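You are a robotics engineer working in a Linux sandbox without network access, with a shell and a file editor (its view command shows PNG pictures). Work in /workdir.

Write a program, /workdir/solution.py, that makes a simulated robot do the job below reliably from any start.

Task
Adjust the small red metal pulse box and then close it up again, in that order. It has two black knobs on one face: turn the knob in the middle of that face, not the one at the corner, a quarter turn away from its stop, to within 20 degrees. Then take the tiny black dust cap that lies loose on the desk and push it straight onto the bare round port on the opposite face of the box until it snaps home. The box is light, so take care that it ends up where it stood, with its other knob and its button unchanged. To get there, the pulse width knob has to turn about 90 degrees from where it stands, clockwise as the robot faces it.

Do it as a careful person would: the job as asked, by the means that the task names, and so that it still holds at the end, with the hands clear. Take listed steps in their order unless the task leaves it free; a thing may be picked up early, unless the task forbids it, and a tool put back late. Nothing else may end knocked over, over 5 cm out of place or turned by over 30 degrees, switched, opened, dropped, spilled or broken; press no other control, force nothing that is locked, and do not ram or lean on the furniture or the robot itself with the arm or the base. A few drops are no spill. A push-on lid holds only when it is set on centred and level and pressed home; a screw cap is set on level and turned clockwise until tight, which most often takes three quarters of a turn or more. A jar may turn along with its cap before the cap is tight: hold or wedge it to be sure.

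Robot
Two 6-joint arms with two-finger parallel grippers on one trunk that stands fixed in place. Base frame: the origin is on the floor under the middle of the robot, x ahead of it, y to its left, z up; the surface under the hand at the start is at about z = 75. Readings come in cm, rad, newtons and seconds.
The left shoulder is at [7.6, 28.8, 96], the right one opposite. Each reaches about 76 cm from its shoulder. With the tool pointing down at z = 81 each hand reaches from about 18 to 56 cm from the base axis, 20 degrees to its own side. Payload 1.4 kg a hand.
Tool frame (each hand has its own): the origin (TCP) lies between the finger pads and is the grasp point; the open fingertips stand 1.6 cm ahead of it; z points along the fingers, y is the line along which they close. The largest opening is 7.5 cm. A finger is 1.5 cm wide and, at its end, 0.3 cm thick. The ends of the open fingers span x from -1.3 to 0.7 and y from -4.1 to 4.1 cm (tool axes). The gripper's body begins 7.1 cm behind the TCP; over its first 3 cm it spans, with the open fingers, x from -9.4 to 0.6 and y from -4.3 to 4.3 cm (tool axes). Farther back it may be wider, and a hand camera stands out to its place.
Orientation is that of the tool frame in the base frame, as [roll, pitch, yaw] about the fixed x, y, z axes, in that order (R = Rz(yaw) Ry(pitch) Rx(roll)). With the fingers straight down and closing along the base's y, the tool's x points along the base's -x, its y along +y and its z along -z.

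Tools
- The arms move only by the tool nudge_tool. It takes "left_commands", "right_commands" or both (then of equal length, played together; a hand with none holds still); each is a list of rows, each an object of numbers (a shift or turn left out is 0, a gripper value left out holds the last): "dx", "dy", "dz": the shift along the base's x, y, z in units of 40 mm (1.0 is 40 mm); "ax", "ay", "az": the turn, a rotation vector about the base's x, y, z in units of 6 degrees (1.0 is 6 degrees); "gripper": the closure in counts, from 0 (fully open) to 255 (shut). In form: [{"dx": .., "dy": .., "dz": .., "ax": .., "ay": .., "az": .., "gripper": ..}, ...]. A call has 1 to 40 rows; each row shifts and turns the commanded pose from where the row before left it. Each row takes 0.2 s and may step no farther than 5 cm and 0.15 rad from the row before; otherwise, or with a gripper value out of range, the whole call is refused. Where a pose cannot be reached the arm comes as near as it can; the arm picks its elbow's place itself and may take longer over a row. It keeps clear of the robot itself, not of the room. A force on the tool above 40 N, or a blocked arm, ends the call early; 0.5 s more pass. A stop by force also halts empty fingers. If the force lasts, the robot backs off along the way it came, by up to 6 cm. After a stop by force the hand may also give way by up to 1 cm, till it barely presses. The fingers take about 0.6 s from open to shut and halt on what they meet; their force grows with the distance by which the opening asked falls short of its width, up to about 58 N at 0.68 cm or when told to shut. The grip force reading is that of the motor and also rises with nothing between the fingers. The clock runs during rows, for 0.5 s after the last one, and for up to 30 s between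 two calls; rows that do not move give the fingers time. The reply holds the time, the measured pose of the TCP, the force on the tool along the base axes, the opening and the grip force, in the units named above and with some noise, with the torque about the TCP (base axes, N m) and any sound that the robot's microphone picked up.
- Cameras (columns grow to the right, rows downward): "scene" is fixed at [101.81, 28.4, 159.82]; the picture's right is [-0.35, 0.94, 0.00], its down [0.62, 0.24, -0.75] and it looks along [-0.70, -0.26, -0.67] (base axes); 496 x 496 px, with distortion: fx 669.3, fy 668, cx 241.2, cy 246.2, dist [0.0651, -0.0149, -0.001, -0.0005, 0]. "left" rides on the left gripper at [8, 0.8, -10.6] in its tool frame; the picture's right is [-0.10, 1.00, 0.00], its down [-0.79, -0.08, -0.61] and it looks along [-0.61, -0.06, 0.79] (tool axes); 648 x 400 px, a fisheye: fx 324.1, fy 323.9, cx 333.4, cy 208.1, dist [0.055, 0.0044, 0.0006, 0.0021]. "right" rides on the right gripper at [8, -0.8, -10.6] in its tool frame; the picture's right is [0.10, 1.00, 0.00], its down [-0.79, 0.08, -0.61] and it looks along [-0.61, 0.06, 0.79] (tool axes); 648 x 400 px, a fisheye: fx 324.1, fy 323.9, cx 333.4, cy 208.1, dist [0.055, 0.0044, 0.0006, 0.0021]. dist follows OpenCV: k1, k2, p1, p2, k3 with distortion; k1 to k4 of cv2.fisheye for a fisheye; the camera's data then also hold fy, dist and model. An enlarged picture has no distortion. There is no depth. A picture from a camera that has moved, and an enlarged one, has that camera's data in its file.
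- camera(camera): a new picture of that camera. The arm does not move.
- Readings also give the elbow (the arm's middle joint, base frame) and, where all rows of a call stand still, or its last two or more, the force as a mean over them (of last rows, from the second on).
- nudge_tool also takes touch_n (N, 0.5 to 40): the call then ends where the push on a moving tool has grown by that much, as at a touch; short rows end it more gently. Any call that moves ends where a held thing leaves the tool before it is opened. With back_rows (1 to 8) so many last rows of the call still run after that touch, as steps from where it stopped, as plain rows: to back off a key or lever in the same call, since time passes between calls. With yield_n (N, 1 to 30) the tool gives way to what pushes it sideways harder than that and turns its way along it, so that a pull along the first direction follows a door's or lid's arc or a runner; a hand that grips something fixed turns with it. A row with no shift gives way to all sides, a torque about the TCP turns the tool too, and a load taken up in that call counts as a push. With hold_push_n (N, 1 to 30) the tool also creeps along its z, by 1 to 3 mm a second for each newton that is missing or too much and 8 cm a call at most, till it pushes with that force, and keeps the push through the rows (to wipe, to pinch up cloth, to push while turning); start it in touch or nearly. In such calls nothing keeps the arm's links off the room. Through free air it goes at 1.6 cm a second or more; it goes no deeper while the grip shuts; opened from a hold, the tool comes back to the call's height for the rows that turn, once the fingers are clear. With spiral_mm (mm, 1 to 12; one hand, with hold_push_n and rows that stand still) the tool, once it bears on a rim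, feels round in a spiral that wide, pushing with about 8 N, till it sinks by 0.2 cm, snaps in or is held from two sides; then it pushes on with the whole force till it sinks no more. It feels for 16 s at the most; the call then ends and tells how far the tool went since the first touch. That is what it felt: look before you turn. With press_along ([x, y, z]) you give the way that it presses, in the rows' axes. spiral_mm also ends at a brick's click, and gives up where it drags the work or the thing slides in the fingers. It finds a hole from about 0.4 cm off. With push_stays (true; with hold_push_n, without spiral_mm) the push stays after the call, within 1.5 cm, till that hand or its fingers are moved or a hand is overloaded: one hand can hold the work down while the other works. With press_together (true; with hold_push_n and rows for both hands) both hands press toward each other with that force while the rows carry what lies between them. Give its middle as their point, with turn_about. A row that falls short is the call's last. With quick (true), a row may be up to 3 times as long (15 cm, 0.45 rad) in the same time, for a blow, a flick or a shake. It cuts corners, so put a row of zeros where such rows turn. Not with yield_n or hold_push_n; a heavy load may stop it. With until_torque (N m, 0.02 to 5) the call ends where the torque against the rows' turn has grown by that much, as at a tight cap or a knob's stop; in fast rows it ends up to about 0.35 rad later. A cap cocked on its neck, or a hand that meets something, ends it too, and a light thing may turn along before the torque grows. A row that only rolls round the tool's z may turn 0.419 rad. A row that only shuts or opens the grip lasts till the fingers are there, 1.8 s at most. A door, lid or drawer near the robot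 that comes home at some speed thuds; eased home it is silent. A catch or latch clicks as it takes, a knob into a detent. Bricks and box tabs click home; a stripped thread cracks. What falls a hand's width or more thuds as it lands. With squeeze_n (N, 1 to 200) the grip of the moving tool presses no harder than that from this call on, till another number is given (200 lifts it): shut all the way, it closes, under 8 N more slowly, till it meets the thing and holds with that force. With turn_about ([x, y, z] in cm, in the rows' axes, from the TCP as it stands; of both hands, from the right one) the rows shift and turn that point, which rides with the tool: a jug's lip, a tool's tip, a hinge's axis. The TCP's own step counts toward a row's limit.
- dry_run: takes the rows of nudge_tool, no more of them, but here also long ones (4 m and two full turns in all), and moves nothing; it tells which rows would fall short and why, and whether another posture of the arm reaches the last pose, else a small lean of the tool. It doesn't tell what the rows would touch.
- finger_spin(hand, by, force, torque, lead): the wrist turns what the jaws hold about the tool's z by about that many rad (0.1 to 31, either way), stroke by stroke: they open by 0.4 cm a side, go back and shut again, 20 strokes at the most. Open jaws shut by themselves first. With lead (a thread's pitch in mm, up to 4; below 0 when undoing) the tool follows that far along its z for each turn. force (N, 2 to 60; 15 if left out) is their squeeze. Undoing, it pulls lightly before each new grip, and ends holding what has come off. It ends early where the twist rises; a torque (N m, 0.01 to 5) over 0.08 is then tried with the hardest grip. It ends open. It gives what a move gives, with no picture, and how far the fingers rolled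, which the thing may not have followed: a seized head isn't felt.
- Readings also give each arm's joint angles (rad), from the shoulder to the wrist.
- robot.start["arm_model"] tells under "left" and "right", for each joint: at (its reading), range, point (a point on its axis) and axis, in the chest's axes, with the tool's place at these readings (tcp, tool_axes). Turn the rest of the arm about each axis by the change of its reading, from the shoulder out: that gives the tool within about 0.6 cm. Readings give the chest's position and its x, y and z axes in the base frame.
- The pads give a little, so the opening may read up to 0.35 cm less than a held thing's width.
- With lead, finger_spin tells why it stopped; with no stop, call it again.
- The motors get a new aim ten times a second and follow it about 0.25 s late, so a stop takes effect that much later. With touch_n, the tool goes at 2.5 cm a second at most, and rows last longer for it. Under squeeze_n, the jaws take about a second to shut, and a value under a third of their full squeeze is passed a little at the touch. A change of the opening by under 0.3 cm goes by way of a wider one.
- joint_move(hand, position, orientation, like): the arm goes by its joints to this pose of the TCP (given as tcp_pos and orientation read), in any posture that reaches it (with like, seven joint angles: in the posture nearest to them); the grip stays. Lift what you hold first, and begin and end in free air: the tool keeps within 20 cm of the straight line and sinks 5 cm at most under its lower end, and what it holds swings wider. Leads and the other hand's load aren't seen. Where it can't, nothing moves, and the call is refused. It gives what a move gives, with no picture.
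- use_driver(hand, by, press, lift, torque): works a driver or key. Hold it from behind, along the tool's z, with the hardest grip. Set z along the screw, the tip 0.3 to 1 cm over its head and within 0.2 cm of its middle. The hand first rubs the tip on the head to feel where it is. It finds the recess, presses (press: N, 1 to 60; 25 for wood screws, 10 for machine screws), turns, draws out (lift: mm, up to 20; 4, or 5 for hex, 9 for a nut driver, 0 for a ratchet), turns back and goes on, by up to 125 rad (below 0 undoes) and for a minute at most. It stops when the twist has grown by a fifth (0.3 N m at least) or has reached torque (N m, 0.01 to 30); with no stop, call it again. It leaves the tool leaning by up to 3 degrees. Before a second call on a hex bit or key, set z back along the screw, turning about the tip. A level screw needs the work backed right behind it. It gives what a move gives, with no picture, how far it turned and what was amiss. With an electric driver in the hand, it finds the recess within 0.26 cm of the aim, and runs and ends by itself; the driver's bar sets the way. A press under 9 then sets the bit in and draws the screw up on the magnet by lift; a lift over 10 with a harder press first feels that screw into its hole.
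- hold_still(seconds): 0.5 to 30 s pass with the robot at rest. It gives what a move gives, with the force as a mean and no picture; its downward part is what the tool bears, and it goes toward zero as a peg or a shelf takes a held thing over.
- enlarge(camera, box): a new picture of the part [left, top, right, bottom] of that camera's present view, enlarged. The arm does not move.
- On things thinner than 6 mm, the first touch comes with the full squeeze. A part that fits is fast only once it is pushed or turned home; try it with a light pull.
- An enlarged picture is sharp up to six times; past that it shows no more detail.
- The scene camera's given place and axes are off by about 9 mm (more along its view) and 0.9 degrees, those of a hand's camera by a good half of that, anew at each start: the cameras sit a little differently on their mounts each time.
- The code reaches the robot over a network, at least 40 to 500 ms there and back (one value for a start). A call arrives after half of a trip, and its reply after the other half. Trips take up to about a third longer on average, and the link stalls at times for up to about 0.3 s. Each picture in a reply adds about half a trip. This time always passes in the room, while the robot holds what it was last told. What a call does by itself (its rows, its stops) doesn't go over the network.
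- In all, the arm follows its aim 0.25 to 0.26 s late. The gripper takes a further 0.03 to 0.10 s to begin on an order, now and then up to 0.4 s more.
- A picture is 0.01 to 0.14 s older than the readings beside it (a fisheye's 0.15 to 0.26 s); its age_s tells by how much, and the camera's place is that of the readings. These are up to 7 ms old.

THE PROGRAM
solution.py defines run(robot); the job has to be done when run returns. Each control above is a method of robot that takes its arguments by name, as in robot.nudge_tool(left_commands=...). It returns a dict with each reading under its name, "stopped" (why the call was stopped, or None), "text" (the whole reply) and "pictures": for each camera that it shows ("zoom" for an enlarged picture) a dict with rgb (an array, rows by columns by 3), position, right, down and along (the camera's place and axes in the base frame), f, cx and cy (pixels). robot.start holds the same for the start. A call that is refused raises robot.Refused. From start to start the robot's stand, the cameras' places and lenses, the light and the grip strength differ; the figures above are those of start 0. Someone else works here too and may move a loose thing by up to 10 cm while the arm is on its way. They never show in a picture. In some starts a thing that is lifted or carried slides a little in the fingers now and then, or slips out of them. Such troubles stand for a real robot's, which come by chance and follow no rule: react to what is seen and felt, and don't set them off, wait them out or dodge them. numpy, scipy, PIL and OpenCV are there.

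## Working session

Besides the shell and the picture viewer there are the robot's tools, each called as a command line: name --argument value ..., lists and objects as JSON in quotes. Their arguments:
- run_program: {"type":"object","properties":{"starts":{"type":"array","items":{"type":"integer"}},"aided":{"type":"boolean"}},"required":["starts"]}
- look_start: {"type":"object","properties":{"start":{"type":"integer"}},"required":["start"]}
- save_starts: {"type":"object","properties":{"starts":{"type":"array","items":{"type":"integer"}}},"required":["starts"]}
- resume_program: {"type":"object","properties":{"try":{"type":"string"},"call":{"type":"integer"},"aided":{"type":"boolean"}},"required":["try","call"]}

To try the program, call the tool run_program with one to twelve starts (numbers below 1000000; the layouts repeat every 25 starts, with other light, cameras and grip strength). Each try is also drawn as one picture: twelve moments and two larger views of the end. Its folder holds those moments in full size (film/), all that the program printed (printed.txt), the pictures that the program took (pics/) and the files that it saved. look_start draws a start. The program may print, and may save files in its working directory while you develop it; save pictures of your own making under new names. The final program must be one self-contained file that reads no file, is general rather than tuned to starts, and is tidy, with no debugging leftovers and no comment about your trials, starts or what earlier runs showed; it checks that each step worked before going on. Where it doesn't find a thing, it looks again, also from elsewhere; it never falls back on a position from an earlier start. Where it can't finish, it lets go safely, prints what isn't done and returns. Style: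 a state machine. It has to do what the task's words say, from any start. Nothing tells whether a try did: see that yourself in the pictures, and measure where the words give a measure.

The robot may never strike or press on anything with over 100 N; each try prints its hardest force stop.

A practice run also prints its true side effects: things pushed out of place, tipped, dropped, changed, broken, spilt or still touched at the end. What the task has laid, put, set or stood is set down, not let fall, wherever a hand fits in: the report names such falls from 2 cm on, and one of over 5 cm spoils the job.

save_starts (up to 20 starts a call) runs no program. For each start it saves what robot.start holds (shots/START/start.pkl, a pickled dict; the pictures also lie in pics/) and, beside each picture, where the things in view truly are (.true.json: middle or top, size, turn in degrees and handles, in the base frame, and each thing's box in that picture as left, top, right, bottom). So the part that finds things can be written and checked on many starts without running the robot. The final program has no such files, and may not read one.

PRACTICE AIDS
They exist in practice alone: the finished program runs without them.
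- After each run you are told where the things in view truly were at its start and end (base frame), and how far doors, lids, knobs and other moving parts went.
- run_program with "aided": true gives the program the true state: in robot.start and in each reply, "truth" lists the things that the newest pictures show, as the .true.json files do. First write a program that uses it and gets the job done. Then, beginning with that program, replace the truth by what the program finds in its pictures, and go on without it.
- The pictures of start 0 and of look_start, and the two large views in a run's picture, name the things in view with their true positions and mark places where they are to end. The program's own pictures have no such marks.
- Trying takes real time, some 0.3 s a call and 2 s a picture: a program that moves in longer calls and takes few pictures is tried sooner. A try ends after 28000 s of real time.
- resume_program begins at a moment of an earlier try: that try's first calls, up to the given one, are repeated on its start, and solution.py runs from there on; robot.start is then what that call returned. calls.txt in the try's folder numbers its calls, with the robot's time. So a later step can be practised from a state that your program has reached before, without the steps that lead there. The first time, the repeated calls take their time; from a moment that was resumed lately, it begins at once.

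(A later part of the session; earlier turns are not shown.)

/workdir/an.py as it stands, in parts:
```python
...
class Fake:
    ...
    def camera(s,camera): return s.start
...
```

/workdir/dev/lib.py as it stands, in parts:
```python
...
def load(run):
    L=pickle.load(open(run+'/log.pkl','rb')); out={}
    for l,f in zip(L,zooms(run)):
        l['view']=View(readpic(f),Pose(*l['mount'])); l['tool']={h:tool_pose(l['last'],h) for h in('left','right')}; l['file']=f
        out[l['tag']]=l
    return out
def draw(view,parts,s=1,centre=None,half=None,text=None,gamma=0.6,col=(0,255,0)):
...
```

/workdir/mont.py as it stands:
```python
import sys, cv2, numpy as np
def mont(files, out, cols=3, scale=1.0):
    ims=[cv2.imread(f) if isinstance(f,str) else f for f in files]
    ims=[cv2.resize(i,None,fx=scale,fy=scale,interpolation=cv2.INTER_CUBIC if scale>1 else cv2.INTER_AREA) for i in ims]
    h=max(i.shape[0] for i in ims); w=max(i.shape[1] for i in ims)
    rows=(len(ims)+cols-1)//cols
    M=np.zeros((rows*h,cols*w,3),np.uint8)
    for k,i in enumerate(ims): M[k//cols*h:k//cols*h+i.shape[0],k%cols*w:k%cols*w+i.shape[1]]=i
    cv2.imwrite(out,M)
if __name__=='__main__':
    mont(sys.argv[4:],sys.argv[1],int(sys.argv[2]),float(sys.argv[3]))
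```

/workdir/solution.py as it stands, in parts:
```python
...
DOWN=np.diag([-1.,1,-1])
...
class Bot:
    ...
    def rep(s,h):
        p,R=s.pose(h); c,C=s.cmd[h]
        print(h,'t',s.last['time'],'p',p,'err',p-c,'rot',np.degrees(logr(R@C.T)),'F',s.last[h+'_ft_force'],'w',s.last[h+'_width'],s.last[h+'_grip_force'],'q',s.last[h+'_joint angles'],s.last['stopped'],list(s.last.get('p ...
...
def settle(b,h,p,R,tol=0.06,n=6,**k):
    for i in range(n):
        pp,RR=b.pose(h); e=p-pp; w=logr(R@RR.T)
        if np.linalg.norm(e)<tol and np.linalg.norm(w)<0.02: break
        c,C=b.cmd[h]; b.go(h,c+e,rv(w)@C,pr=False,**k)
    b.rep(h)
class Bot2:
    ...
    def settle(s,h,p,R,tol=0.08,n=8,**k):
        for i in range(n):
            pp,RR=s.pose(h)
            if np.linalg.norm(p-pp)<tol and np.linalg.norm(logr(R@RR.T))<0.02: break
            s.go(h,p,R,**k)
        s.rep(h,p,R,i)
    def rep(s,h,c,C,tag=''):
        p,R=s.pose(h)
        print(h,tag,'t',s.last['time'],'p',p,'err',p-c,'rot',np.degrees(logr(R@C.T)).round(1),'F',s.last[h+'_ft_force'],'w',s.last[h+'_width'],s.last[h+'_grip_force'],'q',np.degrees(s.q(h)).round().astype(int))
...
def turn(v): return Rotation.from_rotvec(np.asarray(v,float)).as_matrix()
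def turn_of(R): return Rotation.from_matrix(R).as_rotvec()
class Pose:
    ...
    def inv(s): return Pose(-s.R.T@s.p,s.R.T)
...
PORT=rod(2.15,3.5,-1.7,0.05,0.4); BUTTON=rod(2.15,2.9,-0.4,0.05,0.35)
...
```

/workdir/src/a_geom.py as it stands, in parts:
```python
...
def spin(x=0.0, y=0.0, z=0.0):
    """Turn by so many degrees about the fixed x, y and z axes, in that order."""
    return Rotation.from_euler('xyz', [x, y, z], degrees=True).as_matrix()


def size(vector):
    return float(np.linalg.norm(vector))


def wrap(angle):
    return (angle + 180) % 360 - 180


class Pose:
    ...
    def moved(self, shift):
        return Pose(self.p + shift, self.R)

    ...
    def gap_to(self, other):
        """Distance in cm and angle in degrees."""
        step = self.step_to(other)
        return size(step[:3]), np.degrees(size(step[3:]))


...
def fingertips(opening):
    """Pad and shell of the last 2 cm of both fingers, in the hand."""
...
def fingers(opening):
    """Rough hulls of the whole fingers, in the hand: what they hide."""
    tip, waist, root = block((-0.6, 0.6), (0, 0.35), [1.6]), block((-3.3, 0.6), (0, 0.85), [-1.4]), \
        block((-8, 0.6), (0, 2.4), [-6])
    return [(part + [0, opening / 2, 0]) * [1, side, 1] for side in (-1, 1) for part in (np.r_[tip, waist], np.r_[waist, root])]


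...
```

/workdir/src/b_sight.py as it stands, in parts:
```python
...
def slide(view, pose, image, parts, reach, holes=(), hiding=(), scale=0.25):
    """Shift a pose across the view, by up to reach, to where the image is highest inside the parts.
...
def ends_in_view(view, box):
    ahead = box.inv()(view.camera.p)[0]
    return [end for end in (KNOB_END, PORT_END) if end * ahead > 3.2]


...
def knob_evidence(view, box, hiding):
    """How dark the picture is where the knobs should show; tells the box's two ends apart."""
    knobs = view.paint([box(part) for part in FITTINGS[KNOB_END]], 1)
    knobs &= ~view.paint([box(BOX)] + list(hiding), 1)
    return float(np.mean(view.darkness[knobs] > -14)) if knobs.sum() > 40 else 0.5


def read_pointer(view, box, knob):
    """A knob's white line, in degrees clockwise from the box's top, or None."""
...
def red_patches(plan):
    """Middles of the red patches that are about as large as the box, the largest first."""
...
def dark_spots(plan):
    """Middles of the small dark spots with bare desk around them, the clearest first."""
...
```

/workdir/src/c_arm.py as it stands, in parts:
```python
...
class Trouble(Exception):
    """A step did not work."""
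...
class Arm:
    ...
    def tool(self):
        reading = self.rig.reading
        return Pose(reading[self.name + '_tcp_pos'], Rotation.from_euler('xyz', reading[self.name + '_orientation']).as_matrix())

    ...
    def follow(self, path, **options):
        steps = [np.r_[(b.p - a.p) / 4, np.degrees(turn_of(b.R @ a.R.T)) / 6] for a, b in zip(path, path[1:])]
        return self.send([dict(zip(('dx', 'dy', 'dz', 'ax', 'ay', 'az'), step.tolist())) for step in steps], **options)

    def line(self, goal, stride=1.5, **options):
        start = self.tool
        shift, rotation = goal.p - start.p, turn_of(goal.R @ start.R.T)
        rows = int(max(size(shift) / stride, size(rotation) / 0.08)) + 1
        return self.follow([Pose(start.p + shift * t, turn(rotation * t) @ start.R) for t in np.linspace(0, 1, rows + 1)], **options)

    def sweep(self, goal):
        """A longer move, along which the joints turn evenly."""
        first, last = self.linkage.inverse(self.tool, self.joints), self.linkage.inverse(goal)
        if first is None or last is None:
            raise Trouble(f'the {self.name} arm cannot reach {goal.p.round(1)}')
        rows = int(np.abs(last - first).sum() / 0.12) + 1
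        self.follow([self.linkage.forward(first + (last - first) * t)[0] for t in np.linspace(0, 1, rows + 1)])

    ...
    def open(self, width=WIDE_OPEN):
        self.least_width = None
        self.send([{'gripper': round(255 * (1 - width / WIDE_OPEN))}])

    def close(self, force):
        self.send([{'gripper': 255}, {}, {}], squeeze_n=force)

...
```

View /workdir/v/a.png

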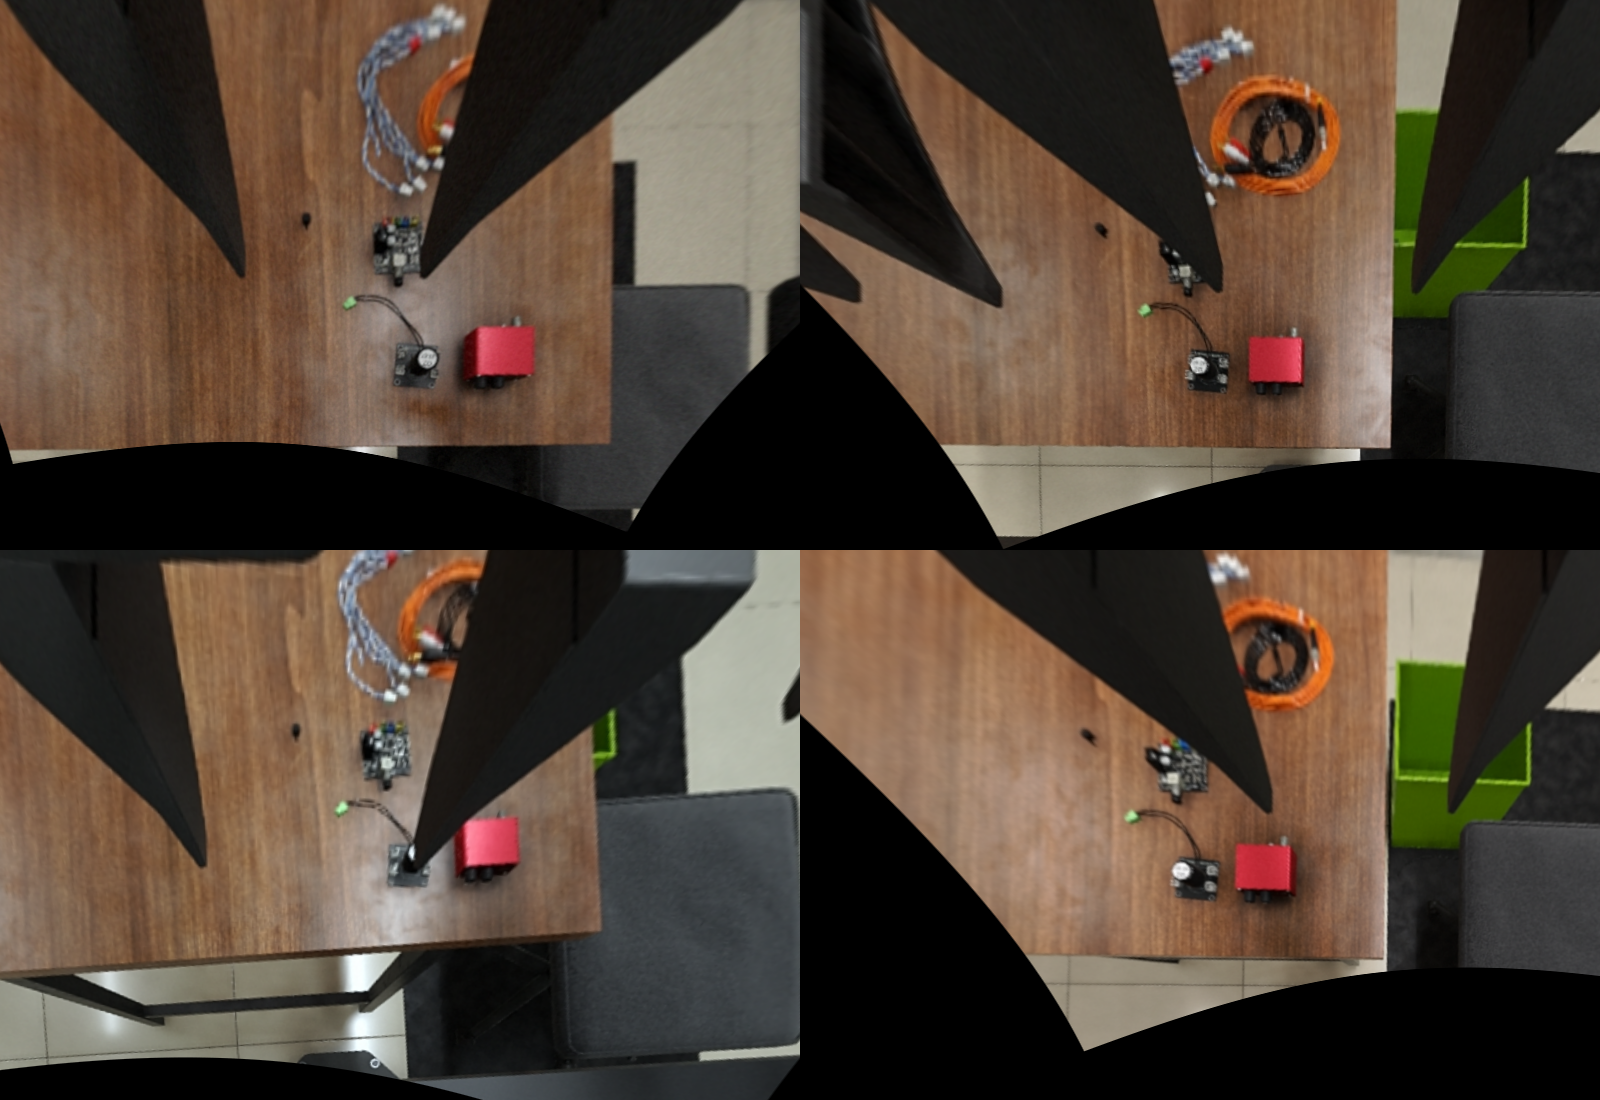

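```bash
cd /workdir && cat > src/d_job.py <<'E'


# ---------------------------------------------------------------- the job

BOX_GRASP = Pose([-0.3, 0, 0.8], DOWN)                                   # the right tool in the box's frame
FACING_KNOBS = np.array([[0, 0, 1], [1, 0, 0], [0, 1, 0]], float)        # the left tool's axes in the box's frame
STANDING = np.array([[0, 1, 0], [0, 0, 1], [1, 0, 0]], float)            # a cap on its legs, in the base frame
STAGE_HEIGHT, STAGE_TILT = 3.9, 35
STROKE = 46
GOOD_FIT = 0.68


def at_knob(roll, back=0.0):
    """The left tool on the middle knob, or drawn back from it, in the box's frame."""
    return Pose(MIDDLE_KNOB, FACING_KNOBS @ spin(z=roll)) @ Pose([-0.08, 0, -1.0 - back])


def upright(cap):
    """The cap's frame in the hand, rolled so that its z lies along the fingers' closing line."""
    along = cap.R[:, 0]
    across = np.cross([0, 1, 0], along)
    across /= size(across)
    return Pose(cap.p, np.c_[along, across, np.cross(along, across)])


class Job:
    def __init__(self, robot):
        self.rig = Rig(robot)
        self.left, self.right = self.rig.left, self.rig.right
        self.box = None          # where the box stands on the desk, by the right arm's readings
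        self.home = None         # where it stood when it was first taken
        self.held_box = None     # the box in the right hand
        self.skew = Pose()       # takes the right arm's readings to the left arm's
        self.cap = None          # where the cap is on the desk, by the left arm's readings
        self.held_cap = None     # the cap in the left hand
        self.knob_goal = None

    def run(self):
        state = self.find_box
        while state:
            state = state()

    # ---- looking

    def calibrate(self, arm):
        """Correct the camera's listed place by where it sees its own fingertips."""
        if arm.mount is not arm.listed_mount:
            return
        arm.open()
        start = arm.tool
        for shift in ((0, 0, 0), (-3, 0, 1), (0, 2, 2), (0, -2, 2), (-5, 3, 4), (3, 0, 4)):
            arm.settle(start.moved(shift), 0.8)
            offset, score = fit_fingers(arm.look([0, 0, 1], 6))
            if score > 0.7:
                arm.mount = offset.inv() @ arm.listed_mount
                return
        raise Trouble(f'the {arm.name} camera does not show its fingertips clearly')

    def see_box(self, arm, guess, radius, holder=()):
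        """The box in that hand's frame, found near a guess."""
        view, hiding = arm.look(guess.p, radius), fingers(arm.width)
        box, score = fit_box(view, [guess], hiding, holder)
        if score < 0.8:
            ray = (guess.p - arm.mount.p) / size(guess.p - arm.mount.p)
            guesses = [Pose(guess.p, turn(ray * angle) @ guess.R) for angle in (0, -0.17, 0.17)]
            box, score = max((box, score), fit_box(view, guesses, hiding, holder, radius / 2), key=lambda fit: fit[1])
        if score < GOOD_FIT:
            raise Trouble(f'the {arm.name} camera does not show the box clearly')
        self.view = view
        return box

    def see_held_box(self):
        self.held_box = self.see_box(self.right, self.held_box, 4.8)

    def expected_box(self):
        return self.left.tool.inv() @ self.skew @ self.right.tool @ self.held_box

    def see_presented_box(self, radius=4.2):
        box = self.see_box(self.left, self.expected_box(), radius, [self.held_box.inv()(part) for part in fingers(BOX_WIDTH)])
        self.skew = self.left.tool @ box @ (self.right.tool @ self.held_box).inv()
        return box

    def steer(self, goal, within):
        """Bring the left tool to a pose in the box's frame, looking after each move."""
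        for _ in range(5):
            self.left.settle(self.left.tool @ self.expected_box() @ goal, within / 2)
            box = self.see_presented_box()
            distance, angle = (box @ goal).gap_to(Pose())
            if distance < within and angle < 1 + 10 * within:
                return box
        raise Trouble('the left hand does not settle in front of the box')

    # ---- the box

    def park_left(self):
        self.left.sweep(Pose([31, self.box.p[1] + 27, DESK + 14], DOWN))

    def find_box(self):
        for xy in red_patches(self.right.survey(DESK + 2))[:3]:
            to_hand = self.right.tool.inv()
            guesses = [to_hand @ Pose([*xy, DESK + BOX_HEIGHT / 2], spin(z=yaw)) for yaw in range(0, 180, 15)]
            view, hiding = self.right.look(guesses[0].p, 7), fingers(self.right.width)
            box, score = fit_box(view, guesses, hiding, reach=3)
            box = max(box, box @ Pose(R=spin(z=180)), key=lambda way: knob_evidence(view, way, hiding))
            box, score = max((box, score), fit_box(view, [box], hiding), key=lambda fit: fit[1])
            if score > 0.6:
                self.box = self.right.tool @ box
                return self.take_box
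        raise Trouble('the box was not found')

    def take_box(self):
        right = self.right
        self.park_left()
        right.sweep(Pose(self.box.p + 7 * UP, self.box.R @ DOWN))
        self.calibrate(right)
        for above, radius in ((6, 6), (2.8, 5), (1, 4.8), (0, 4.8)):
            if above < 6 and right.settle(self.box @ BOX_GRASP.moved(above * UP), 0.12, **({'touch_n': 12} if above < 1 else {})):
                print('touch while taking the box')
            self.box = right.tool @ self.see_box(right, right.tool.inv() @ self.box, radius)
        self.home = self.home or self.box
        self.held_box = right.tool.inv() @ self.box
        right.close(200)
        if abs(right.width - BOX_WIDTH) > 0.4:
            raise Trouble('the box is not in the fingers')
        right.least_width = BOX_WIDTH - 0.8
        self.see_held_box()
        return self.present_knobs if self.knob_goal is None else self.present_port

    def present(self, attitudes, works):
        """Hold the box over its place, turned so that both arms have the most joint travel to spare."""
        def leeway(box):
            return min([self.right.linkage.leeway(box @ self.held_box.inv())] +
                       [self.left.linkage.leeway(box @ tool) for tool in works])

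        stage = max((Pose(self.box.p + STAGE_HEIGHT * UP, attitude) for attitude in attitudes), key=leeway)
        print('stage', stage, leeway(stage))
        self.right.line(self.right.tool.moved(2.8 * UP))
        self.right.sweep(stage @ self.held_box.inv())
        self.right.settle(stage @ self.held_box.inv(), 0.3)
        self.see_held_box()

    def put_box(self):
        right = self.right
        right.sweep(self.home.moved(3.2 * UP) @ self.held_box.inv())
        self.see_held_box()
        right.settle(self.home.moved(0.7 * UP) @ self.held_box.inv(), 0.1)
        right.line(self.home.moved(-0.8 * UP) @ self.held_box.inv(), 0.3, touch_n=5)
        right.open()
        self.box = right.tool @ self.see_box(right, self.held_box, 4.8)
        print('put', self.box.gap_to(self.home))
        right.line(right.tool.moved(6 * UP))

    # ---- the knob

    def present_knobs(self):
        self.calibrate(self.left)
        self.present([spin(roll, STAGE_TILT, yaw) for yaw in range(-80, -19, 10) for roll in (-10, -5, 0)],
                     [at_knob(-STROKE / 2), at_knob(STROKE / 2), at_knob(0, 7)])
        self.left.open(1.9)
        self.left.sweep(self.left.tool @ self.expected_box() @ at_knob(0, 7))
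        self.see_presented_box(6.5)
        return self.turn_knob

    def turn_knob(self):
        box = self.steer(at_knob(-STROKE / 2, 2.5), 0.5)
        for _ in range(6):
            pointer = read_pointer(self.view, box, MIDDLE_KNOB)
            if self.knob_goal is None:
                self.knob_goal = pointer + 90
            missing = wrap(self.knob_goal - pointer)
            print('pointer', pointer, read_pointer(self.view, box, CORNER_KNOB))
            if abs(missing) < 6:
                break
            stroke = np.clip(missing, -STROKE, STROKE)
            self.steer(at_knob(-stroke / 2, 1.2), 0.15)
            self.steer(at_knob(-stroke / 2), 0.15)
            self.left.close(15)
            start, pivot = self.left.tool, Pose([0.08, 0, 0])
            self.left.follow([start @ pivot @ Pose(R=spin(z=angle)) @ pivot.inv() for angle in np.linspace(0, stroke, 16)])
            self.see_presented_box()
            self.left.open(1.9)
            self.left.line(self.left.tool @ Pose([0, 0, -2]))
            box = self.see_presented_box()
        self.left.line(self.left.tool @ Pose([0, 0, -6]))
        self.park_left()
        self.put_box()
        return self.find_cap

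    # ---- the cap

    def see_cap(self, guesses, radius):
        left = self.left
        view, hiding = left.look(guesses[0](CAP_BODY), radius), fingers(left.width)
        dark, fits = np.clip(view.darkness, -22, -10), []
        for guess in guesses:
            for share in (-0.08, 0, 0.08):
                seed, _ = slide(view, guess.moved(share * (view.camera.p - guess.p)), dark, CAP, radius / 2, hiding=hiding)
                fits.append(fit_cap(view, seed, (1, 1, 1, 20, 3, 3), hiding))
        cap, score = max(fits, key=lambda fit: fit[1])
        return (cap if score > 0.65 else None)

    def find_cap(self):
        left = self.left
        left.open()
        left.sweep(Pose([34, self.home.p[1] + 18, DESK + 16], DOWN))
        for xy in dark_spots(left.survey(DESK + 0.6))[:4]:
            cap = self.see_cap([left.tool.inv() @ Pose([*xy, DESK], spin(z=yaw) @ STANDING) for yaw in range(0, 180, 30)], 3)
            if cap:
                self.cap = left.tool @ cap
                return self.take_cap
        raise Trouble('the cap was not found')

    def take_cap(self):
        left, lean = self.left, 20
        left.open(2.4)
        axes = spin(y=-lean) @ DOWN
        left.sweep(Pose(self.cap.p + 4 * UP, axes) @ Pose([0, 0, -1.6]))
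        for above in (None, 1.6, 0.5, 0):
            if above is not None:
                tilt = np.cross(UP, self.cap.R[:, 0])
                left.settle(Pose(self.cap([0.5 + above, 0, 0]), turn(tilt) @ axes) @ Pose([0, 0, -1.6]), 0.06)
            self.cap = left.tool @ self.see_cap([left.tool.inv() @ self.cap], 4 if above is None else 2.4)
        self.held_cap = left.tool.inv() @ self.cap
        left.close(30)
        left.least_width = 0.3
        self.held_cap.p[1] = 0
        self.see_held_cap()
        left.line(left.tool.moved(2 * UP))
        self.see_held_cap()
        return self.take_box_again

    def see_held_cap(self):
        view = self.left.look(self.held_cap.p, 2.4)
        cap, score = fit_cap(view, self.held_cap, (0.1, 0.1, 0.1, 20, 5, 5), fingertips(CAP_WIDTH))
        self.held_cap = cap

    def take_box_again(self):
        self.park_left = lambda: None
        return self.take_box

    def at_port(self, gap, roll=8):
        return Pose(PORT + [gap, 0, 0], spin(roll)) @ upright(self.held_cap).inv()

    def present_port(self):
        self.present([spin(roll, -STAGE_TILT, yaw) for yaw in range(90, 141, 10) for roll in (-10, 0, 10)],
                     [self.at_port(-1), self.at_port(6)])
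        self.left.line(self.left.tool.moved(6 * UP))
        self.left.sweep(self.left.tool @ self.expected_box() @ self.at_port(6))
        self.see_presented_box(6.5)
        return self.push_cap

    def push_cap(self):
        left = self.left
        self.steer(self.at_port(2.5), 0.4)
        self.see_held_cap()
        self.steer(self.at_port(0.8), 0.1)
        self.see_held_box()
        self.steer(self.at_port(0.25), 0.06)
        self.right.look(self.held_box(PORT), 2)
        way = left.tool.R @ -self.held_cap.R[:, 0]
        for _ in range(6):
            left.line(left.tool.moved(0.4 * way), 0.1)
            box = self.see_presented_box()
            print('cap in box', box.inv() @ upright(self.held_cap))
            self.right.look(self.held_box(PORT), 2)
        left.open(1.7)
        self.see_presented_box()
        left.line(left.tool.moved(-3 * way))
        self.see_presented_box()
        self.right.look(self.held_box(PORT), 2)
        left.line(left.tool.moved(-4 * way))
        del self.park_left
        self.park_left()
        self.put_box()


def run(robot):
    Job(robot).run()
E
cat > dev/dbg.py <<'E'


# ======== development only: logging
import builtins, pickle, traceback
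np.set_printoptions(precision=2, suppress=True, linewidth=200)
Pose.__repr__ = lambda s: f'<{s.p.round(2)} {np.degrees(turn_of(s.R)).round(1)}>'
_run = run
def run(robot):
    global print, fit_box, fit_cap, fit_fingers
    out = open('out.txt', 'w'); LOG = []; S = dict(n=0, rig=None, calls=0)
    def print(*a, **k): builtins.print(*a, file=out, flush=True)
    def truth(rep):
        o = ''
        for t in rep.get('truth') or []:
            if t['name'] in ('red pulse box', 'pulse box dust cap'): o += f" {t['name'][-3:]}{t['centre']} y{t.get('yaw')} t{t.get('tilt')}"
            if 'knob' in t['name']: o += f" {t['name'][6:10]}={t.get('now')}"
        return o
    _call, _look, _survey = Rig.call, Arm.look, Arm.survey
    def call(self, control, mover, **a):
        S['calls'] += 1
        try: return _call(self, control, mover, **a)
        finally:
            r = self.reading; h = mover.name; rows = a.get(h + '_commands', [])
            extra = [l for l in r['text'].split('\n') if not l.startswith(('time', 'left_', 'right_', 'chest', 'left j', 'right j'))]
            opt = {k: v for k, v in a.items() if not k.endswith('_commands')}
            g = [x['gripper'] for x in rows if 'gripper' in x][:1]
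            print(f"      .{S['calls']} t{r['time']:.0f} {h[0]} n{len(rows)} {np.array(r[h + '_tcp_pos'])} F{r[h + '_ft_force']} w{r[h + '_width']} g{r[h + '_grip_force']} q{np.degrees(mover.joints).round().astype(int)}", opt or '', g or '', ' | '.join(extra)[:400])
    def note(self, kind):
        r = self.rig.reading; S['calls'] += 1
        LOG.append(dict(tag=S['calls'], h=self.name, kind=kind, last={k: v for k, v in r.items() if k not in ('pictures', 'truth')}, mount=(self.mount.p, self.mount.R), fits=[],
                        where=[f.name for f in traceback.extract_stack()[-6:-2]]))
    class Spy:
        def __getattr__(s, k): return getattr(robot, k)
        def enlarge(s, **a):
            S['rep'] = robot.enlarge(**a); return S['rep']
    def look(self, point, radius):
        v = _look(self, point, radius); note(self, 'zoom'); LOG[-1]['truth'] = S['rep'].get('truth')
        print(f"   look {S['calls']} {self.name} {'/'.join(LOG[-1]['where'][-3:])}", truth(S['rep'])); return v
    def survey(self, height):
        S['calls'] += 1; print('   survey', S['calls'], self.name); return _survey(self, height)
    Rig.call, Arm.look, Arm.survey = call, look, survey
    def spy(f, kind):
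        def g(*a, **k):
            p, s = f(*a, **k); LOG[-1]['fits'].append((kind, p.p, p.R, s))
            if kind != 'cap' or s >= max(x[3] for x in LOG[-1]['fits'] if x[0] == 'cap'): print('    ', kind, p.inv() if kind == 'box' else p, round(s, 2))
            return p, s
        return g
    keep = fit_box, fit_cap, fit_fingers
    fit_box, fit_cap, fit_fingers = spy(fit_box, 'box'), spy(fit_cap, 'cap'), spy(fit_fingers, 'fin')
    try: _run(Spy())
    except Exception: print(traceback.format_exc()); builtins.print(traceback.format_exc()[-300:])
    finally:
        pickle.dump(LOG, open('log.pkl', 'wb')); Rig.call, Arm.look, Arm.survey = _call, _look, _survey; fit_box, fit_cap, fit_fingers = keep
E
cat > build.sh <<'E'
#!/bin/sh
cd /workdir; cat src/[a-d]_*.py > solution.py; [ "$1" = dbg ] && cat dev/dbg.py >> solution.py; python -m py_compile solution.py && wc -l solution.py
E
cat > ov.py <<'E'
# ov.py run first last [cols scale] : overlays of logged fits
exec(open('/workdir/dev/lib.py').read())
run=glob.glob('/workdir/runs/'+sys.argv[1]+'*')[-1]; L=load(run); ims=[]
sel=[int(x) for x in sys.argv[2].split(',')] if '-' not in sys.argv[2] else range(int(sys.argv[2].split('-')[0]),int(sys.argv[2].split('-')[1])+1)
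for t,l in L.items():
    if t not in sel: continue
    v=l['view']; parts=[]; txt=f"{t} {l['h']}"
    for kind in('box','cap','fin'):
        f=[x for x in l['fits'] if x[0]==kind]
        if f:
            _,p,R,s=max(f,key=lambda x:x[3]); b=Pose(p,R); txt+=f' {kind} {s:.2f}'
            parts+=[b(x) for x in {'box':[BOX]+[PANELS[e] for e in ends_in_view(v,b)]+sum([FITTINGS[e] for e in ends_in_view(v,b)],[]),'cap':CAP,'fin':fingertips(7.5)}[kind]]
    ims.append(draw(v,[] if 'raw' in sys.argv else parts,text=txt))
mont(ims,'/workdir/v/a.png',int(sys.argv[3]) if len(sys.argv)>3 else 5,float(sys.argv[4]) if len(sys.argv)>4 else 0.55)
E
chmod +x build.sh; ./build.sh dbg
```

```text
886 solution.py
```

run_program --starts '[0]' --aided true

```text
start 0: the program ran to its end; ended at 68 s after 57 calls; force stops 0; side effects: interrupter was pushed out of place; interrupter is still touched; picture: runs/010_start0/film.png
truly, at the start (base frame, cm): pulse width knob middle [30.8, -8.0, 76.2], turned to 0.0 degrees (shut 0.0, open 270.0); pulse box fibre port middle [36.3, -9.8, 76.2], turned 90.0 degrees; green plug middle [39.0, 5.9, 75.3], turned -143.0 degrees; gate transformer board middle [32.9, -0.7, 76.4], turned -5.0 degrees; transformer wire middle [37.6, 1.5, 75.3]; transformer wire middle [37.8, 1.4, 75.3]; driver dust cap middle [41.0, 1.2, 75.8], turned -89.0 degrees; driver board middle [44.5, 1.0, 76.0], turned 1.0 degrees; pulse box dust cap middle [47.0, 10.0, 75.5], turned 180.0 degrees; red pulse box middle [33.5, -8.1, 76.1], turned 0.0 degrees; pulse rate knob middle [30.9, -6.4, 76.2], turned to 0.0 degrees (shut 0.0, open 270.0); 4A gate lead plug middle [49.8, 0.3, 75.3], turned 160.0 degrees; 3A gate lead plug middle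 [50.3, -1.0, 75.3], turned 137.0 degrees; 2A gate lead plug middle [52.3, -1.3, 75.3], turned -38.0 degrees; 1A gate lead plug middle [52.1, -3.0, 75.3], turned 155.0 degrees; audio jack plug middle [52.9, -3.5, 76.0], turned -5.0 degrees
truly, at the end (base frame, cm): pulse width knob middle [31.5, -5.3, 80.7], turned to 0.0 degrees (shut 0.0, open 270.0); pulse box fibre port middle [33.9, -9.5, 77.5], turned 49.0 degrees; pulse rate knob middle [32.6, -4.1, 80.7], turned to 0.0 degrees (shut 0.0, open 270.0); red pulse box middle [33.2, -6.8, 79.1], turned -40.0 degrees; gate transformer board middle [32.9, -0.7, 76.4], turned -5.0 degrees; transformer wire middle [37.8, 1.4, 75.3]; transformer wire middle [37.6, 1.5, 75.3]; driver dust cap middle [41.0, 1.2, 75.8], turned -89.0 degrees; driver board middle [44.5, 1.0, 76.0], turned 1.0 degrees; green plug middle [39.0, 5.9, 75.3], turned -143.0 degrees; 3A gate lead plug middle [50.3, -1.0, 75.3], turned 137.0 degrees; 4A gate lead plug middle [49.8, 0.3, 75.3], turned 160.0 degrees; 1A gate lead plug middle [52.1, -3.0, 75.3], turned 155.0 degrees; audio jack plug middle [52.9, -3.5, 76.0], turned -5.0 degrees; 2A gate lead plug middle [52.3, -1.3, 75.3], turned -38.0 degrees; black twist tie middle [53.5, -8.1, 75.5]
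truly, parts that move: pulse width knob turns from 0 (shut) to 270 (open) degrees: 0 at the start, 0 to 0 on the way, 0 at the end; pulse rate knob turns from 0 (shut) to 270 (open) degrees: 0 at the start, 0 to 0 on the way, 0 at the end; pulse box power button slides from 0 (shut) to 2 (open) mm: -0 at the start, -0 to -0 on the way, -0 at the end
x = self.see_box(self.left, self.expected_box(), radius, [self.held_box.inv()(part) for part in fingers(BOX_WIDTH)])
  File "solution.py", line 623, in see_box
    raise Trouble(f'the {arm.name} camera does not show the box clearly')
<run_path>.Trouble: the left camera does not show the box clearly
```

```bash
cd /workdir && cut -c1-190 runs/010_start0/out.txt | head -110; python ov.py 010 0-100
```

```text
   survey 1 right
   look 2 right run/run/find_box  widt=0.0 cap[47.0, 10.0, 75.5] y180.0 t0 box[33.5, -8.1, 76.1] y0.0 t0 rate=0.0
     box <[-2.66 -5.51 20.89] [   1.4 -179.    -0.9]> 0.79
     box <[-2.69 -5.47 20.89] [   1.4 -179.1   -0.8]> 0.78
      .3 t5 l n12 [31.05 19.35 88.83] F[3.5, -1.6, 1.5] w7.5 g0.0 q[ 20  13 112  56  90  20]   
      .4 t7 r n9 [34.05 -7.57 83.57] F[4.7, 2.0, 0.3] w7.5 g0.0 q[35 32 97 50 90 36]   
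      .5 t8 r n1 [34.   -7.63 83.49] F[1.5, -0.3, 0.8] w7.5 g0.1 q[35 32 97 50 90 36]  [0] 
   look 6 right run/take_box/calibrate  widt=0.0 box[33.5, -8.1, 76.1] y0.0 t0 rate=0.0
     fin <[ 0.35 -0.02  0.05] [ 0.1 -0.  -0. ]> 0.95
   look 7 right run/take_box/see_box  widt=0.0 box[33.5, -8.1, 76.1] y0.0 t0 rate=0.0
     box <[ 0.17 -0.1   7.86] [   0.1 -179.7    0.3]> 0.5
     box <[ 0.46 -0.29  7.28] [ -0.1 180.   -0.2]> 0.78
      .8 t11 r n3 [33.51 -7.15 80.04] F[-1.3, -0.4, 0.3] w7.5 g0.1 q[ 36  35 101  42  90  36]   
      .9 t12 r n1 [33.34 -7.25 79.83] F[-0.3, 0.1, 2.3] w7.5 g0.1 q[ 36  35 101  42  90  37]   
   look 10 right run/take_box/see_box  widt=0.0 box[33.5, -8.1, 76.1] y0.0 t0 rate=0.0
     box <[-0.32 -0.01  3.58] [ -0.1 177.1   0.4]> 0.66
     box <[-0.12  0.01  3.6 ] [  0.3 179.9  -0.2]> 0.79
      .11 t14 r n2 [33.18 -7.27 78.  ] F[0.2, -1.0, 2.0] w7.5 g0.0 q[ 36  37 103  39  90  37]   
   look 12 right run/take_box/see_box  widt=0.0 box[33.5, -8.1, 76.1] y0.0 t0 rate=0.0
     box <[-0.23 -0.05  1.8 ] [  -0.5 -179.9    0.4]> 0.75
     box <[-0.21 -0.05  1.8 ] [  -0.4 -179.5    0.5]> 0.77
      .13 t17 r n1 [33.13 -7.25 76.97] F[-0.9, -0.8, 1.4] w7.5 g0.1 q[ 36  38 104  36  90  37] {'touch_n': 12}  
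   look 14 right run/take_box/see_box  widt=0.0 box[33.5, -8.1, 76.1] y0.0 t0 rate=0.0
     box <[-0.26 -0.03  0.77] [   0.2 -179.6   -0.1]> 0.84
      .15 t19 r n3 [33.1  -7.2  76.96] F[0.1, -1.1, 1.7] w5.26 g58.1 q[ 36  38 104  36  90  37] {'squeeze_n': 200} [255] 
   look 16 right take_box/see_held_box/see_box  widt=0.0 box[33.5, -8.1, 76.1] y-1.0 t0 rate=0.0
     box <[-0.27 -0.01  0.77] [   0.4 -179.5   -0.4]> 0.77
     box <[-0.27 -0.01  0.77] [   0.5 -179.5   -0.4]> 0.79
      .17 t20 l n1 [31.01 19.39 88.82] F[1.6, -1.9, 0.1] w7.5 g0.1 q[ 20  13 112  56  90  20]  [0] 
   look 18 left run/present_knobs/calibrate  widt=0.0 box[33.5, -8.1, 76.1] y-1.0 t0 rate=0.0
     fin <[-0.1  -0.13 -0.57] [-0.1  0.   0.1]> 1.0
stage <[33.42 -7.22 80.11] [ 12.2  33.5 -38.7]> 22.730745041365346
      .19 t23 r n2 [32.47 -7.63 78.76] F[2.3, 0.3, -3.1] w5.22 g57.5 q[ 36  36 103  41  91  37]   
      .20 t27 r n17 [34.07 -7.24 81.26] F[-5.4, -0.7, 0.3] w5.22 g57.9 q[21 48 89 60 61 55]   
      .21 t28 r n1 [33.59 -7.26 80.87] F[-6.0, -1.8, 0.7] w5.22 g57.8 q[21 49 89 61 60 56]   
   look 22 right present/see_held_box/see_box  widt=0.0 box[33.1, -6.7, 79.1] y-40.0 t35 rate=0.0
     box <[-0.39  0.04  0.8 ] [   0.5 -178.5   -0.2]> 0.16
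     box <[-0.13  0.03  2.4 ] [  -0.4 -178.4    1.6]> 0.81
      .23 t30 l n1 [30.97 19.38 88.83] F[1.3, -1.6, -0.8] w1.92 g0.0 q[ 20  13 112  56  90  20]  [190] 
      .24 t38 l n40 [28.41  1.36 83.94] F[0.5, 0.7, 2.0] w1.92 g0.1 q[ 69  14 147 -24 115 -58]   
      .25 t40 l n6 [27.74  0.87 84.21] F[0.8, -0.8, 2.0] w1.92 g0.1 q[ 70  13 148 -27 116 -60]   left hand out of reach, approached as far as the arm can: row 2 (row 2: the arm would meet th
   look 26 left present_knobs/see_presented_box/see_box  widt=0.0 box[33.1, -6.8, 79.1] y-40.0 t35 rate=0.0
     box <[-10.02   3.    -0.33] [65.5 78.7 60.8]> 0.04
     box <[-9.86  3.29 -1.46] [66.3 79.  63. ]> 0.79
      .27 t42 l n4 [28.31 -3.45 83.66] F[0.3, 2.4, 2.2] w1.92 g0.1 q[ 71  21 142 -35 116 -48]   
      .28 t43 l n1 [28.41 -3.8  83.79] F[-1.2, 4.7, 2.7] w1.92 g0.0 q[ 71  21 142 -35 116 -47]   
   look 29 left steer/see_presented_box/see_box  widt=0.0 box[33.1, -6.8, 79.1] y-40.0 t35 rate=0.0
     box <[-6.84  0.36  0.43] [54.5 80.9 50.8]> 0.64
     box <[-6.82  0.23  0.43] [53.9 81.4 51.4]> 0.74
pointer -135.48580764311524 -135.1145911569365
      .30 t45 l n1 [28.86 -4.66 82.74] F[-1.0, 2.9, 2.8] w1.92 g0.1 q[ 71  27 141 -43 117 -48]   
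      .31 t46 l n1 [29.03 -4.95 83.01] F[-0.5, 1.4, 2.4] w1.92 g0.1 q[ 71  27 141 -44 117 -48]   
      .32 t47 l n1 [29.01 -4.84 82.89] F[0.8, -0.7, -0.6] w1.92 g0.0 q[ 71  27 141 -44 117 -49]   
      .33 t48 l n1 [29.13 -4.73 82.87] F[-1.0, -1.2, 0.8] w1.92 g0.1 q[ 71  27 141 -44 117 -49]   
      .34 t48 l n1 [29.04 -4.62 82.77] F[0.2, -0.4, 1.0] w1.92 g0.0 q[ 71  27 141 -44 117 -49]   
   look 35 left steer/see_presented_box/see_box  widt=0.0 box[33.2, -6.8, 79.1] y-40.0 t35 rate=0.0
     box <[-5.51  0.    0.05] [53.4 78.1 51.7]> 0.47
     box <[-5.32 -0.21 -0.15] [50.3 75.5 53.7]> 0.74
      .36 t51 l n1 [29.01 -3.9  82.27] F[0.0, -0.2, -2.8] w1.92 g0.0 q[ 70  25 140 -37 115 -48]   
      .37 t52 l n1 [29.24 -4.55 83.07] F[-0.1, -0.5, -5.2] w1.92 g0.0 q[ 70  24 139 -35 115 -48]   
      .38 t52 l n1 [29.26 -4.6  83.09] F[0.1, -2.1, -2.3] w1.92 g0.0 q[ 70  24 139 -35 115 -47]   
      .39 t53 l n1 [29.24 -4.56 83.1 ] F[0.3, -3.5, -2.1] w1.92 g0.0 q[ 70  24 139 -35 115 -47]   
      .40 t54 l n1 [29.22 -4.51 83.09] F[0.4, -4.5, -4.1] w1.92 g0.1 q[ 70  24 139 -35 115 -47]   
      .41 t55 l n1 [29.22 -4.5  83.11] F[-0.1, -2.9, -0.5] w1.92 g0.0 q[ 70  24 139 -35 115 -47]   
      .42 t56 l n1 [29.18 -4.41 83.11] F[0.0, -1.3, 0.0] w1.92 g0.0 q[ 70  24 140 -36 115 -47]   
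      .43 t56 l n1 [29.2  -4.44 83.14] F[-0.6, 0.2, 1.2] w1.92 g0.1 q[ 70  24 140 -36 115 -47]   
      .44 t57 l n1 [29.18 -4.45 83.13] F[-1.2, 0.8, 0.5] w1.92 g0.1 q[ 70  24 140 -36 115 -47]   
      .45 t58 l n1 [29.15 -4.43 83.06] F[-1.8, 2.1, -0.1] w1.92 g0.0 q[ 70  24 140 -35 115 -47]   
   look 46 left steer/see_presented_box/see_box  widt=0.0 box[33.2, -6.8, 79.1] y-40.0 t35 rate=0.0
     box <[-5.57  0.05  0.06] [52.  78.9 51.9]> 0.69
     box <[-5.58  0.05  0.06] [52.  78.8 51.9]> 0.71
      .47 t60 l n1 [29.81 -5.08 82.35] F[-1.2, 3.1, 2.2] w1.92 g0.1 q[ 69  27 137 -36 114 -48]   
      .48 t61 l n1 [30.11 -5.25 82.41] F[-1.3, 1.7, 1.3] w1.92 g0.1 q[ 69  27 137 -37 114 -49]   
      .49 t62 l n1 [30.02 -5.32 82.39] F[-0.9, 0.4, -0.3] w1.92 g0.0 q[ 69  27 137 -37 114 -48]   
      .50 t62 l n1 [29.98 -5.2  82.22] F[-0.6, -0.2, -0.4] w1.92 g0.0 q[ 69  27 137 -37 114 -48]   
      .51 t63 l n1 [30.02 -5.18 82.22] F[-0.1, -0.2, -1.3] w1.92 g0.3 q[ 69  27 137 -37 114 -48]   
      .52 t64 l n1 [29.94 -5.07 82.17] F[0.0, 0.1, -1.4] w1.92 g0.1 q[ 69  27 137 -36 114 -48]   
      .53 t65 l n1 [29.99 -5.05 82.2 ] F[-0.1, -0.4, -4.2] w1.92 g0.1 q[ 69  27 137 -36 114 -48]   
      .54 t66 l n1 [29.92 -5.22 82.29] F[1.4, -0.2, -3.6] w1.92 g0.1 q[ 69  27 137 -36 114 -48]   
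      .55 t66 l n1 [30.06 -5.2  82.36] F[-0.2, -2.1, -1.8] w1.92 g0.0 q[ 69  27 137 -37 114 -48]   
      .56 t67 l n1 [30.02 -5.24 82.38] F[1.1, -2.1, -2.4] w1.92 g0.0 q[ 69  27 137 -37 114 -48]   
   look 57 left steer/see_presented_box/see_box  widt=0.0 rate=0.0 box[33.2, -6.8, 79.1] y-40.0 t35
     box <[-4.22 -0.04  0.15] [51.9 78.6 52. ]> 0.66
     box <[-4.22 -0.04  0.15] [51.9 78.6 52. ]> 0.66
Traceback (most recent call last):
  File "solution.py", line 883, in run
    try: _run(Spy())
         ~~~~^^^^^^^
  File "solution.py", line 833, in run
    Job(robot).run()
    ~~~~~~~~~~~~~~^^
  File "solution.py", line 596, in run
    state = state()
  File "solution.py", line 731, in turn_knob
    self.steer(at_knob(-stroke / 2), 0.15)
    ~~~~~~~~~~^^^^^^^^^^^^^^^^^^^^^^^^^^^^
  File "solution.py", line 642, in steer
    box = self.see_presented_box()
  File "solution.py", line 634, in see_presented_box
    box = self.see_box(self.left, self.expected_box(), radius, [self.held_box.inv()(part) for part in fingers(BOX_WIDTH)])
  File "solution.py", line 623, in see_box
    raise Trouble(f'the {arm.name} camera does not show the box clearly')
<run_path>.Trouble: the left camera does not show the box clearly
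```

View /workdir/v/a.png

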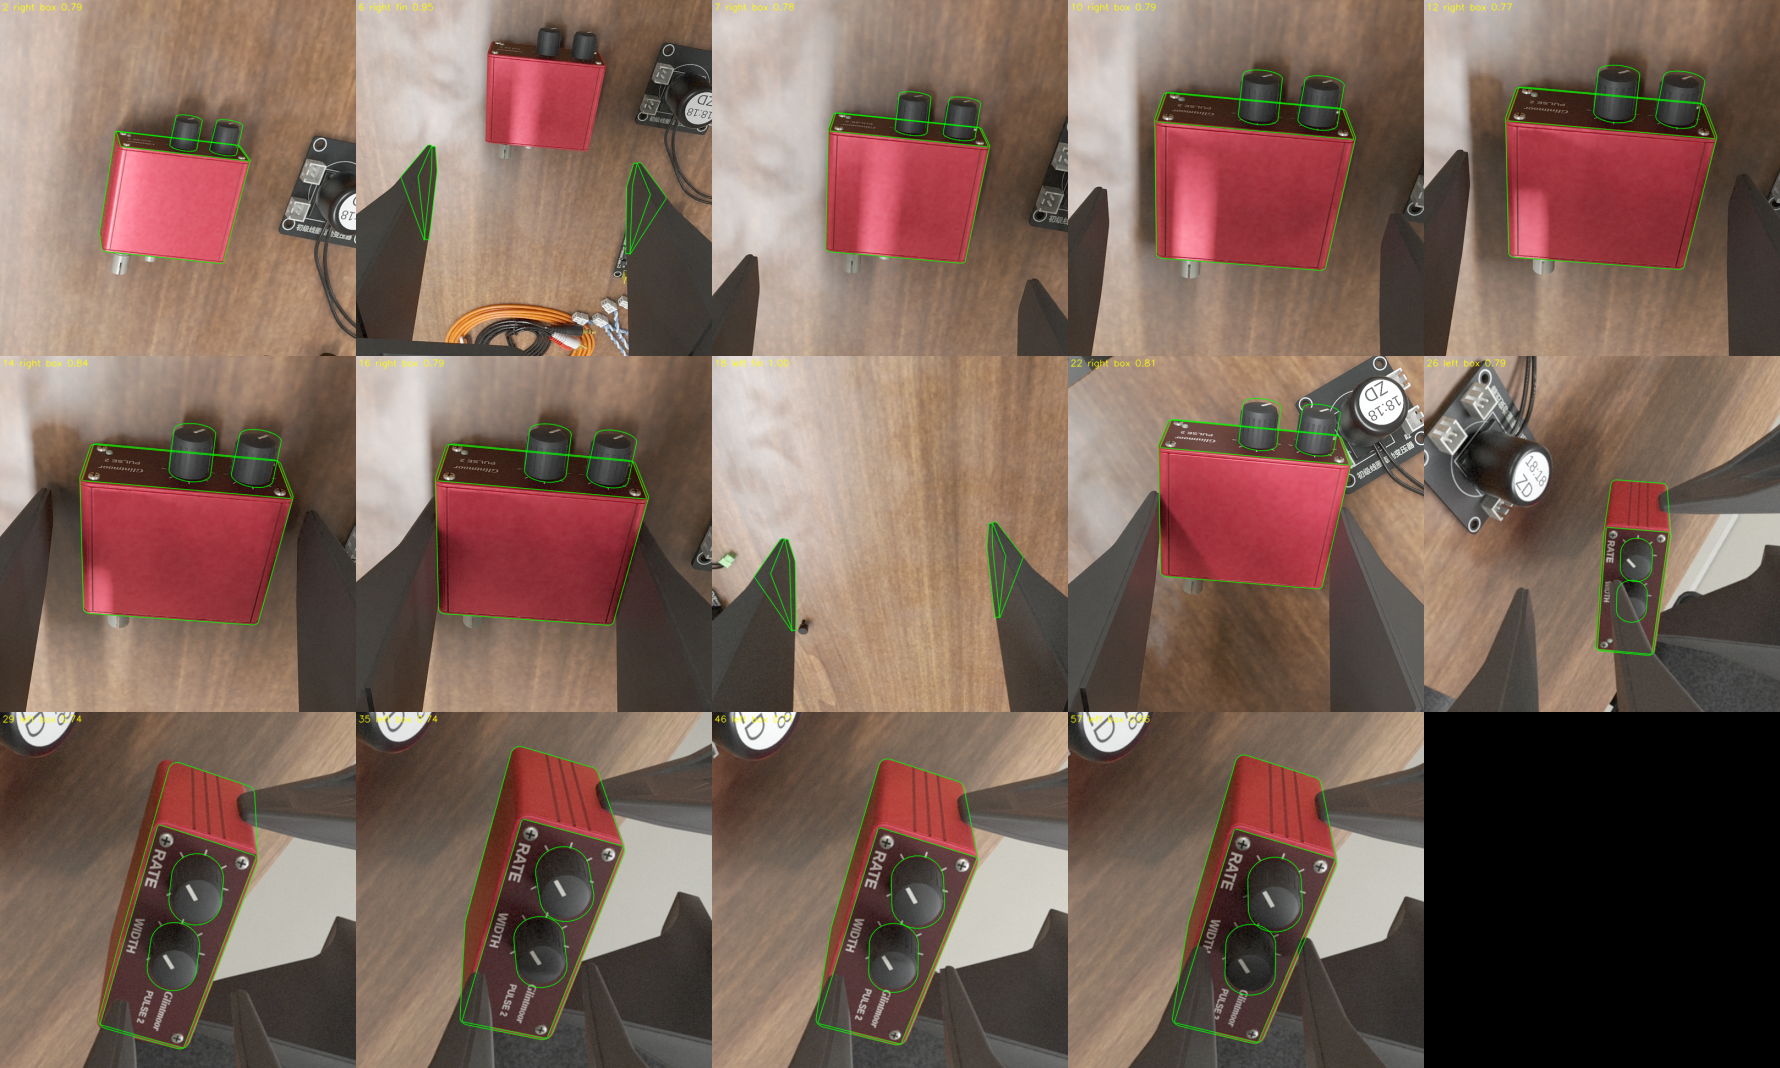

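```bash
cd /workdir && grep -a "out of reach" runs/010_start0/out.txt | cut -c100-600; cat > an.py <<'E'
exec(open('dev/lib.py').read())
L=load('runs/010_start0'); ims=[]
for t in(16,22,29,57):
    v=L[t]['view']; r,g,b=cv2.split(cv2.GaussianBlur(v.rgb,(0,0),0.8))
    ims+=[v.rgb[...,::-1].astype('u1')]+[cv2.cvtColor(np.clip(x,0,255).astype('u1'),cv2.COLOR_GRAY2BGR) for x in((r-2*g+b)*1.5+30,(r-2*g+b)/(r+g+b+20)*300+50,(r-g)/(r+g+20)*300+20)]
mont(ims,'v/a.png',4,0.7)
E
python an.py
```

```text
ft hand out of reach, approached as far as the arm can: row 2 (row 2: the arm would meet the robot's body; short by 0.3 cm and 0.017 rad)
```

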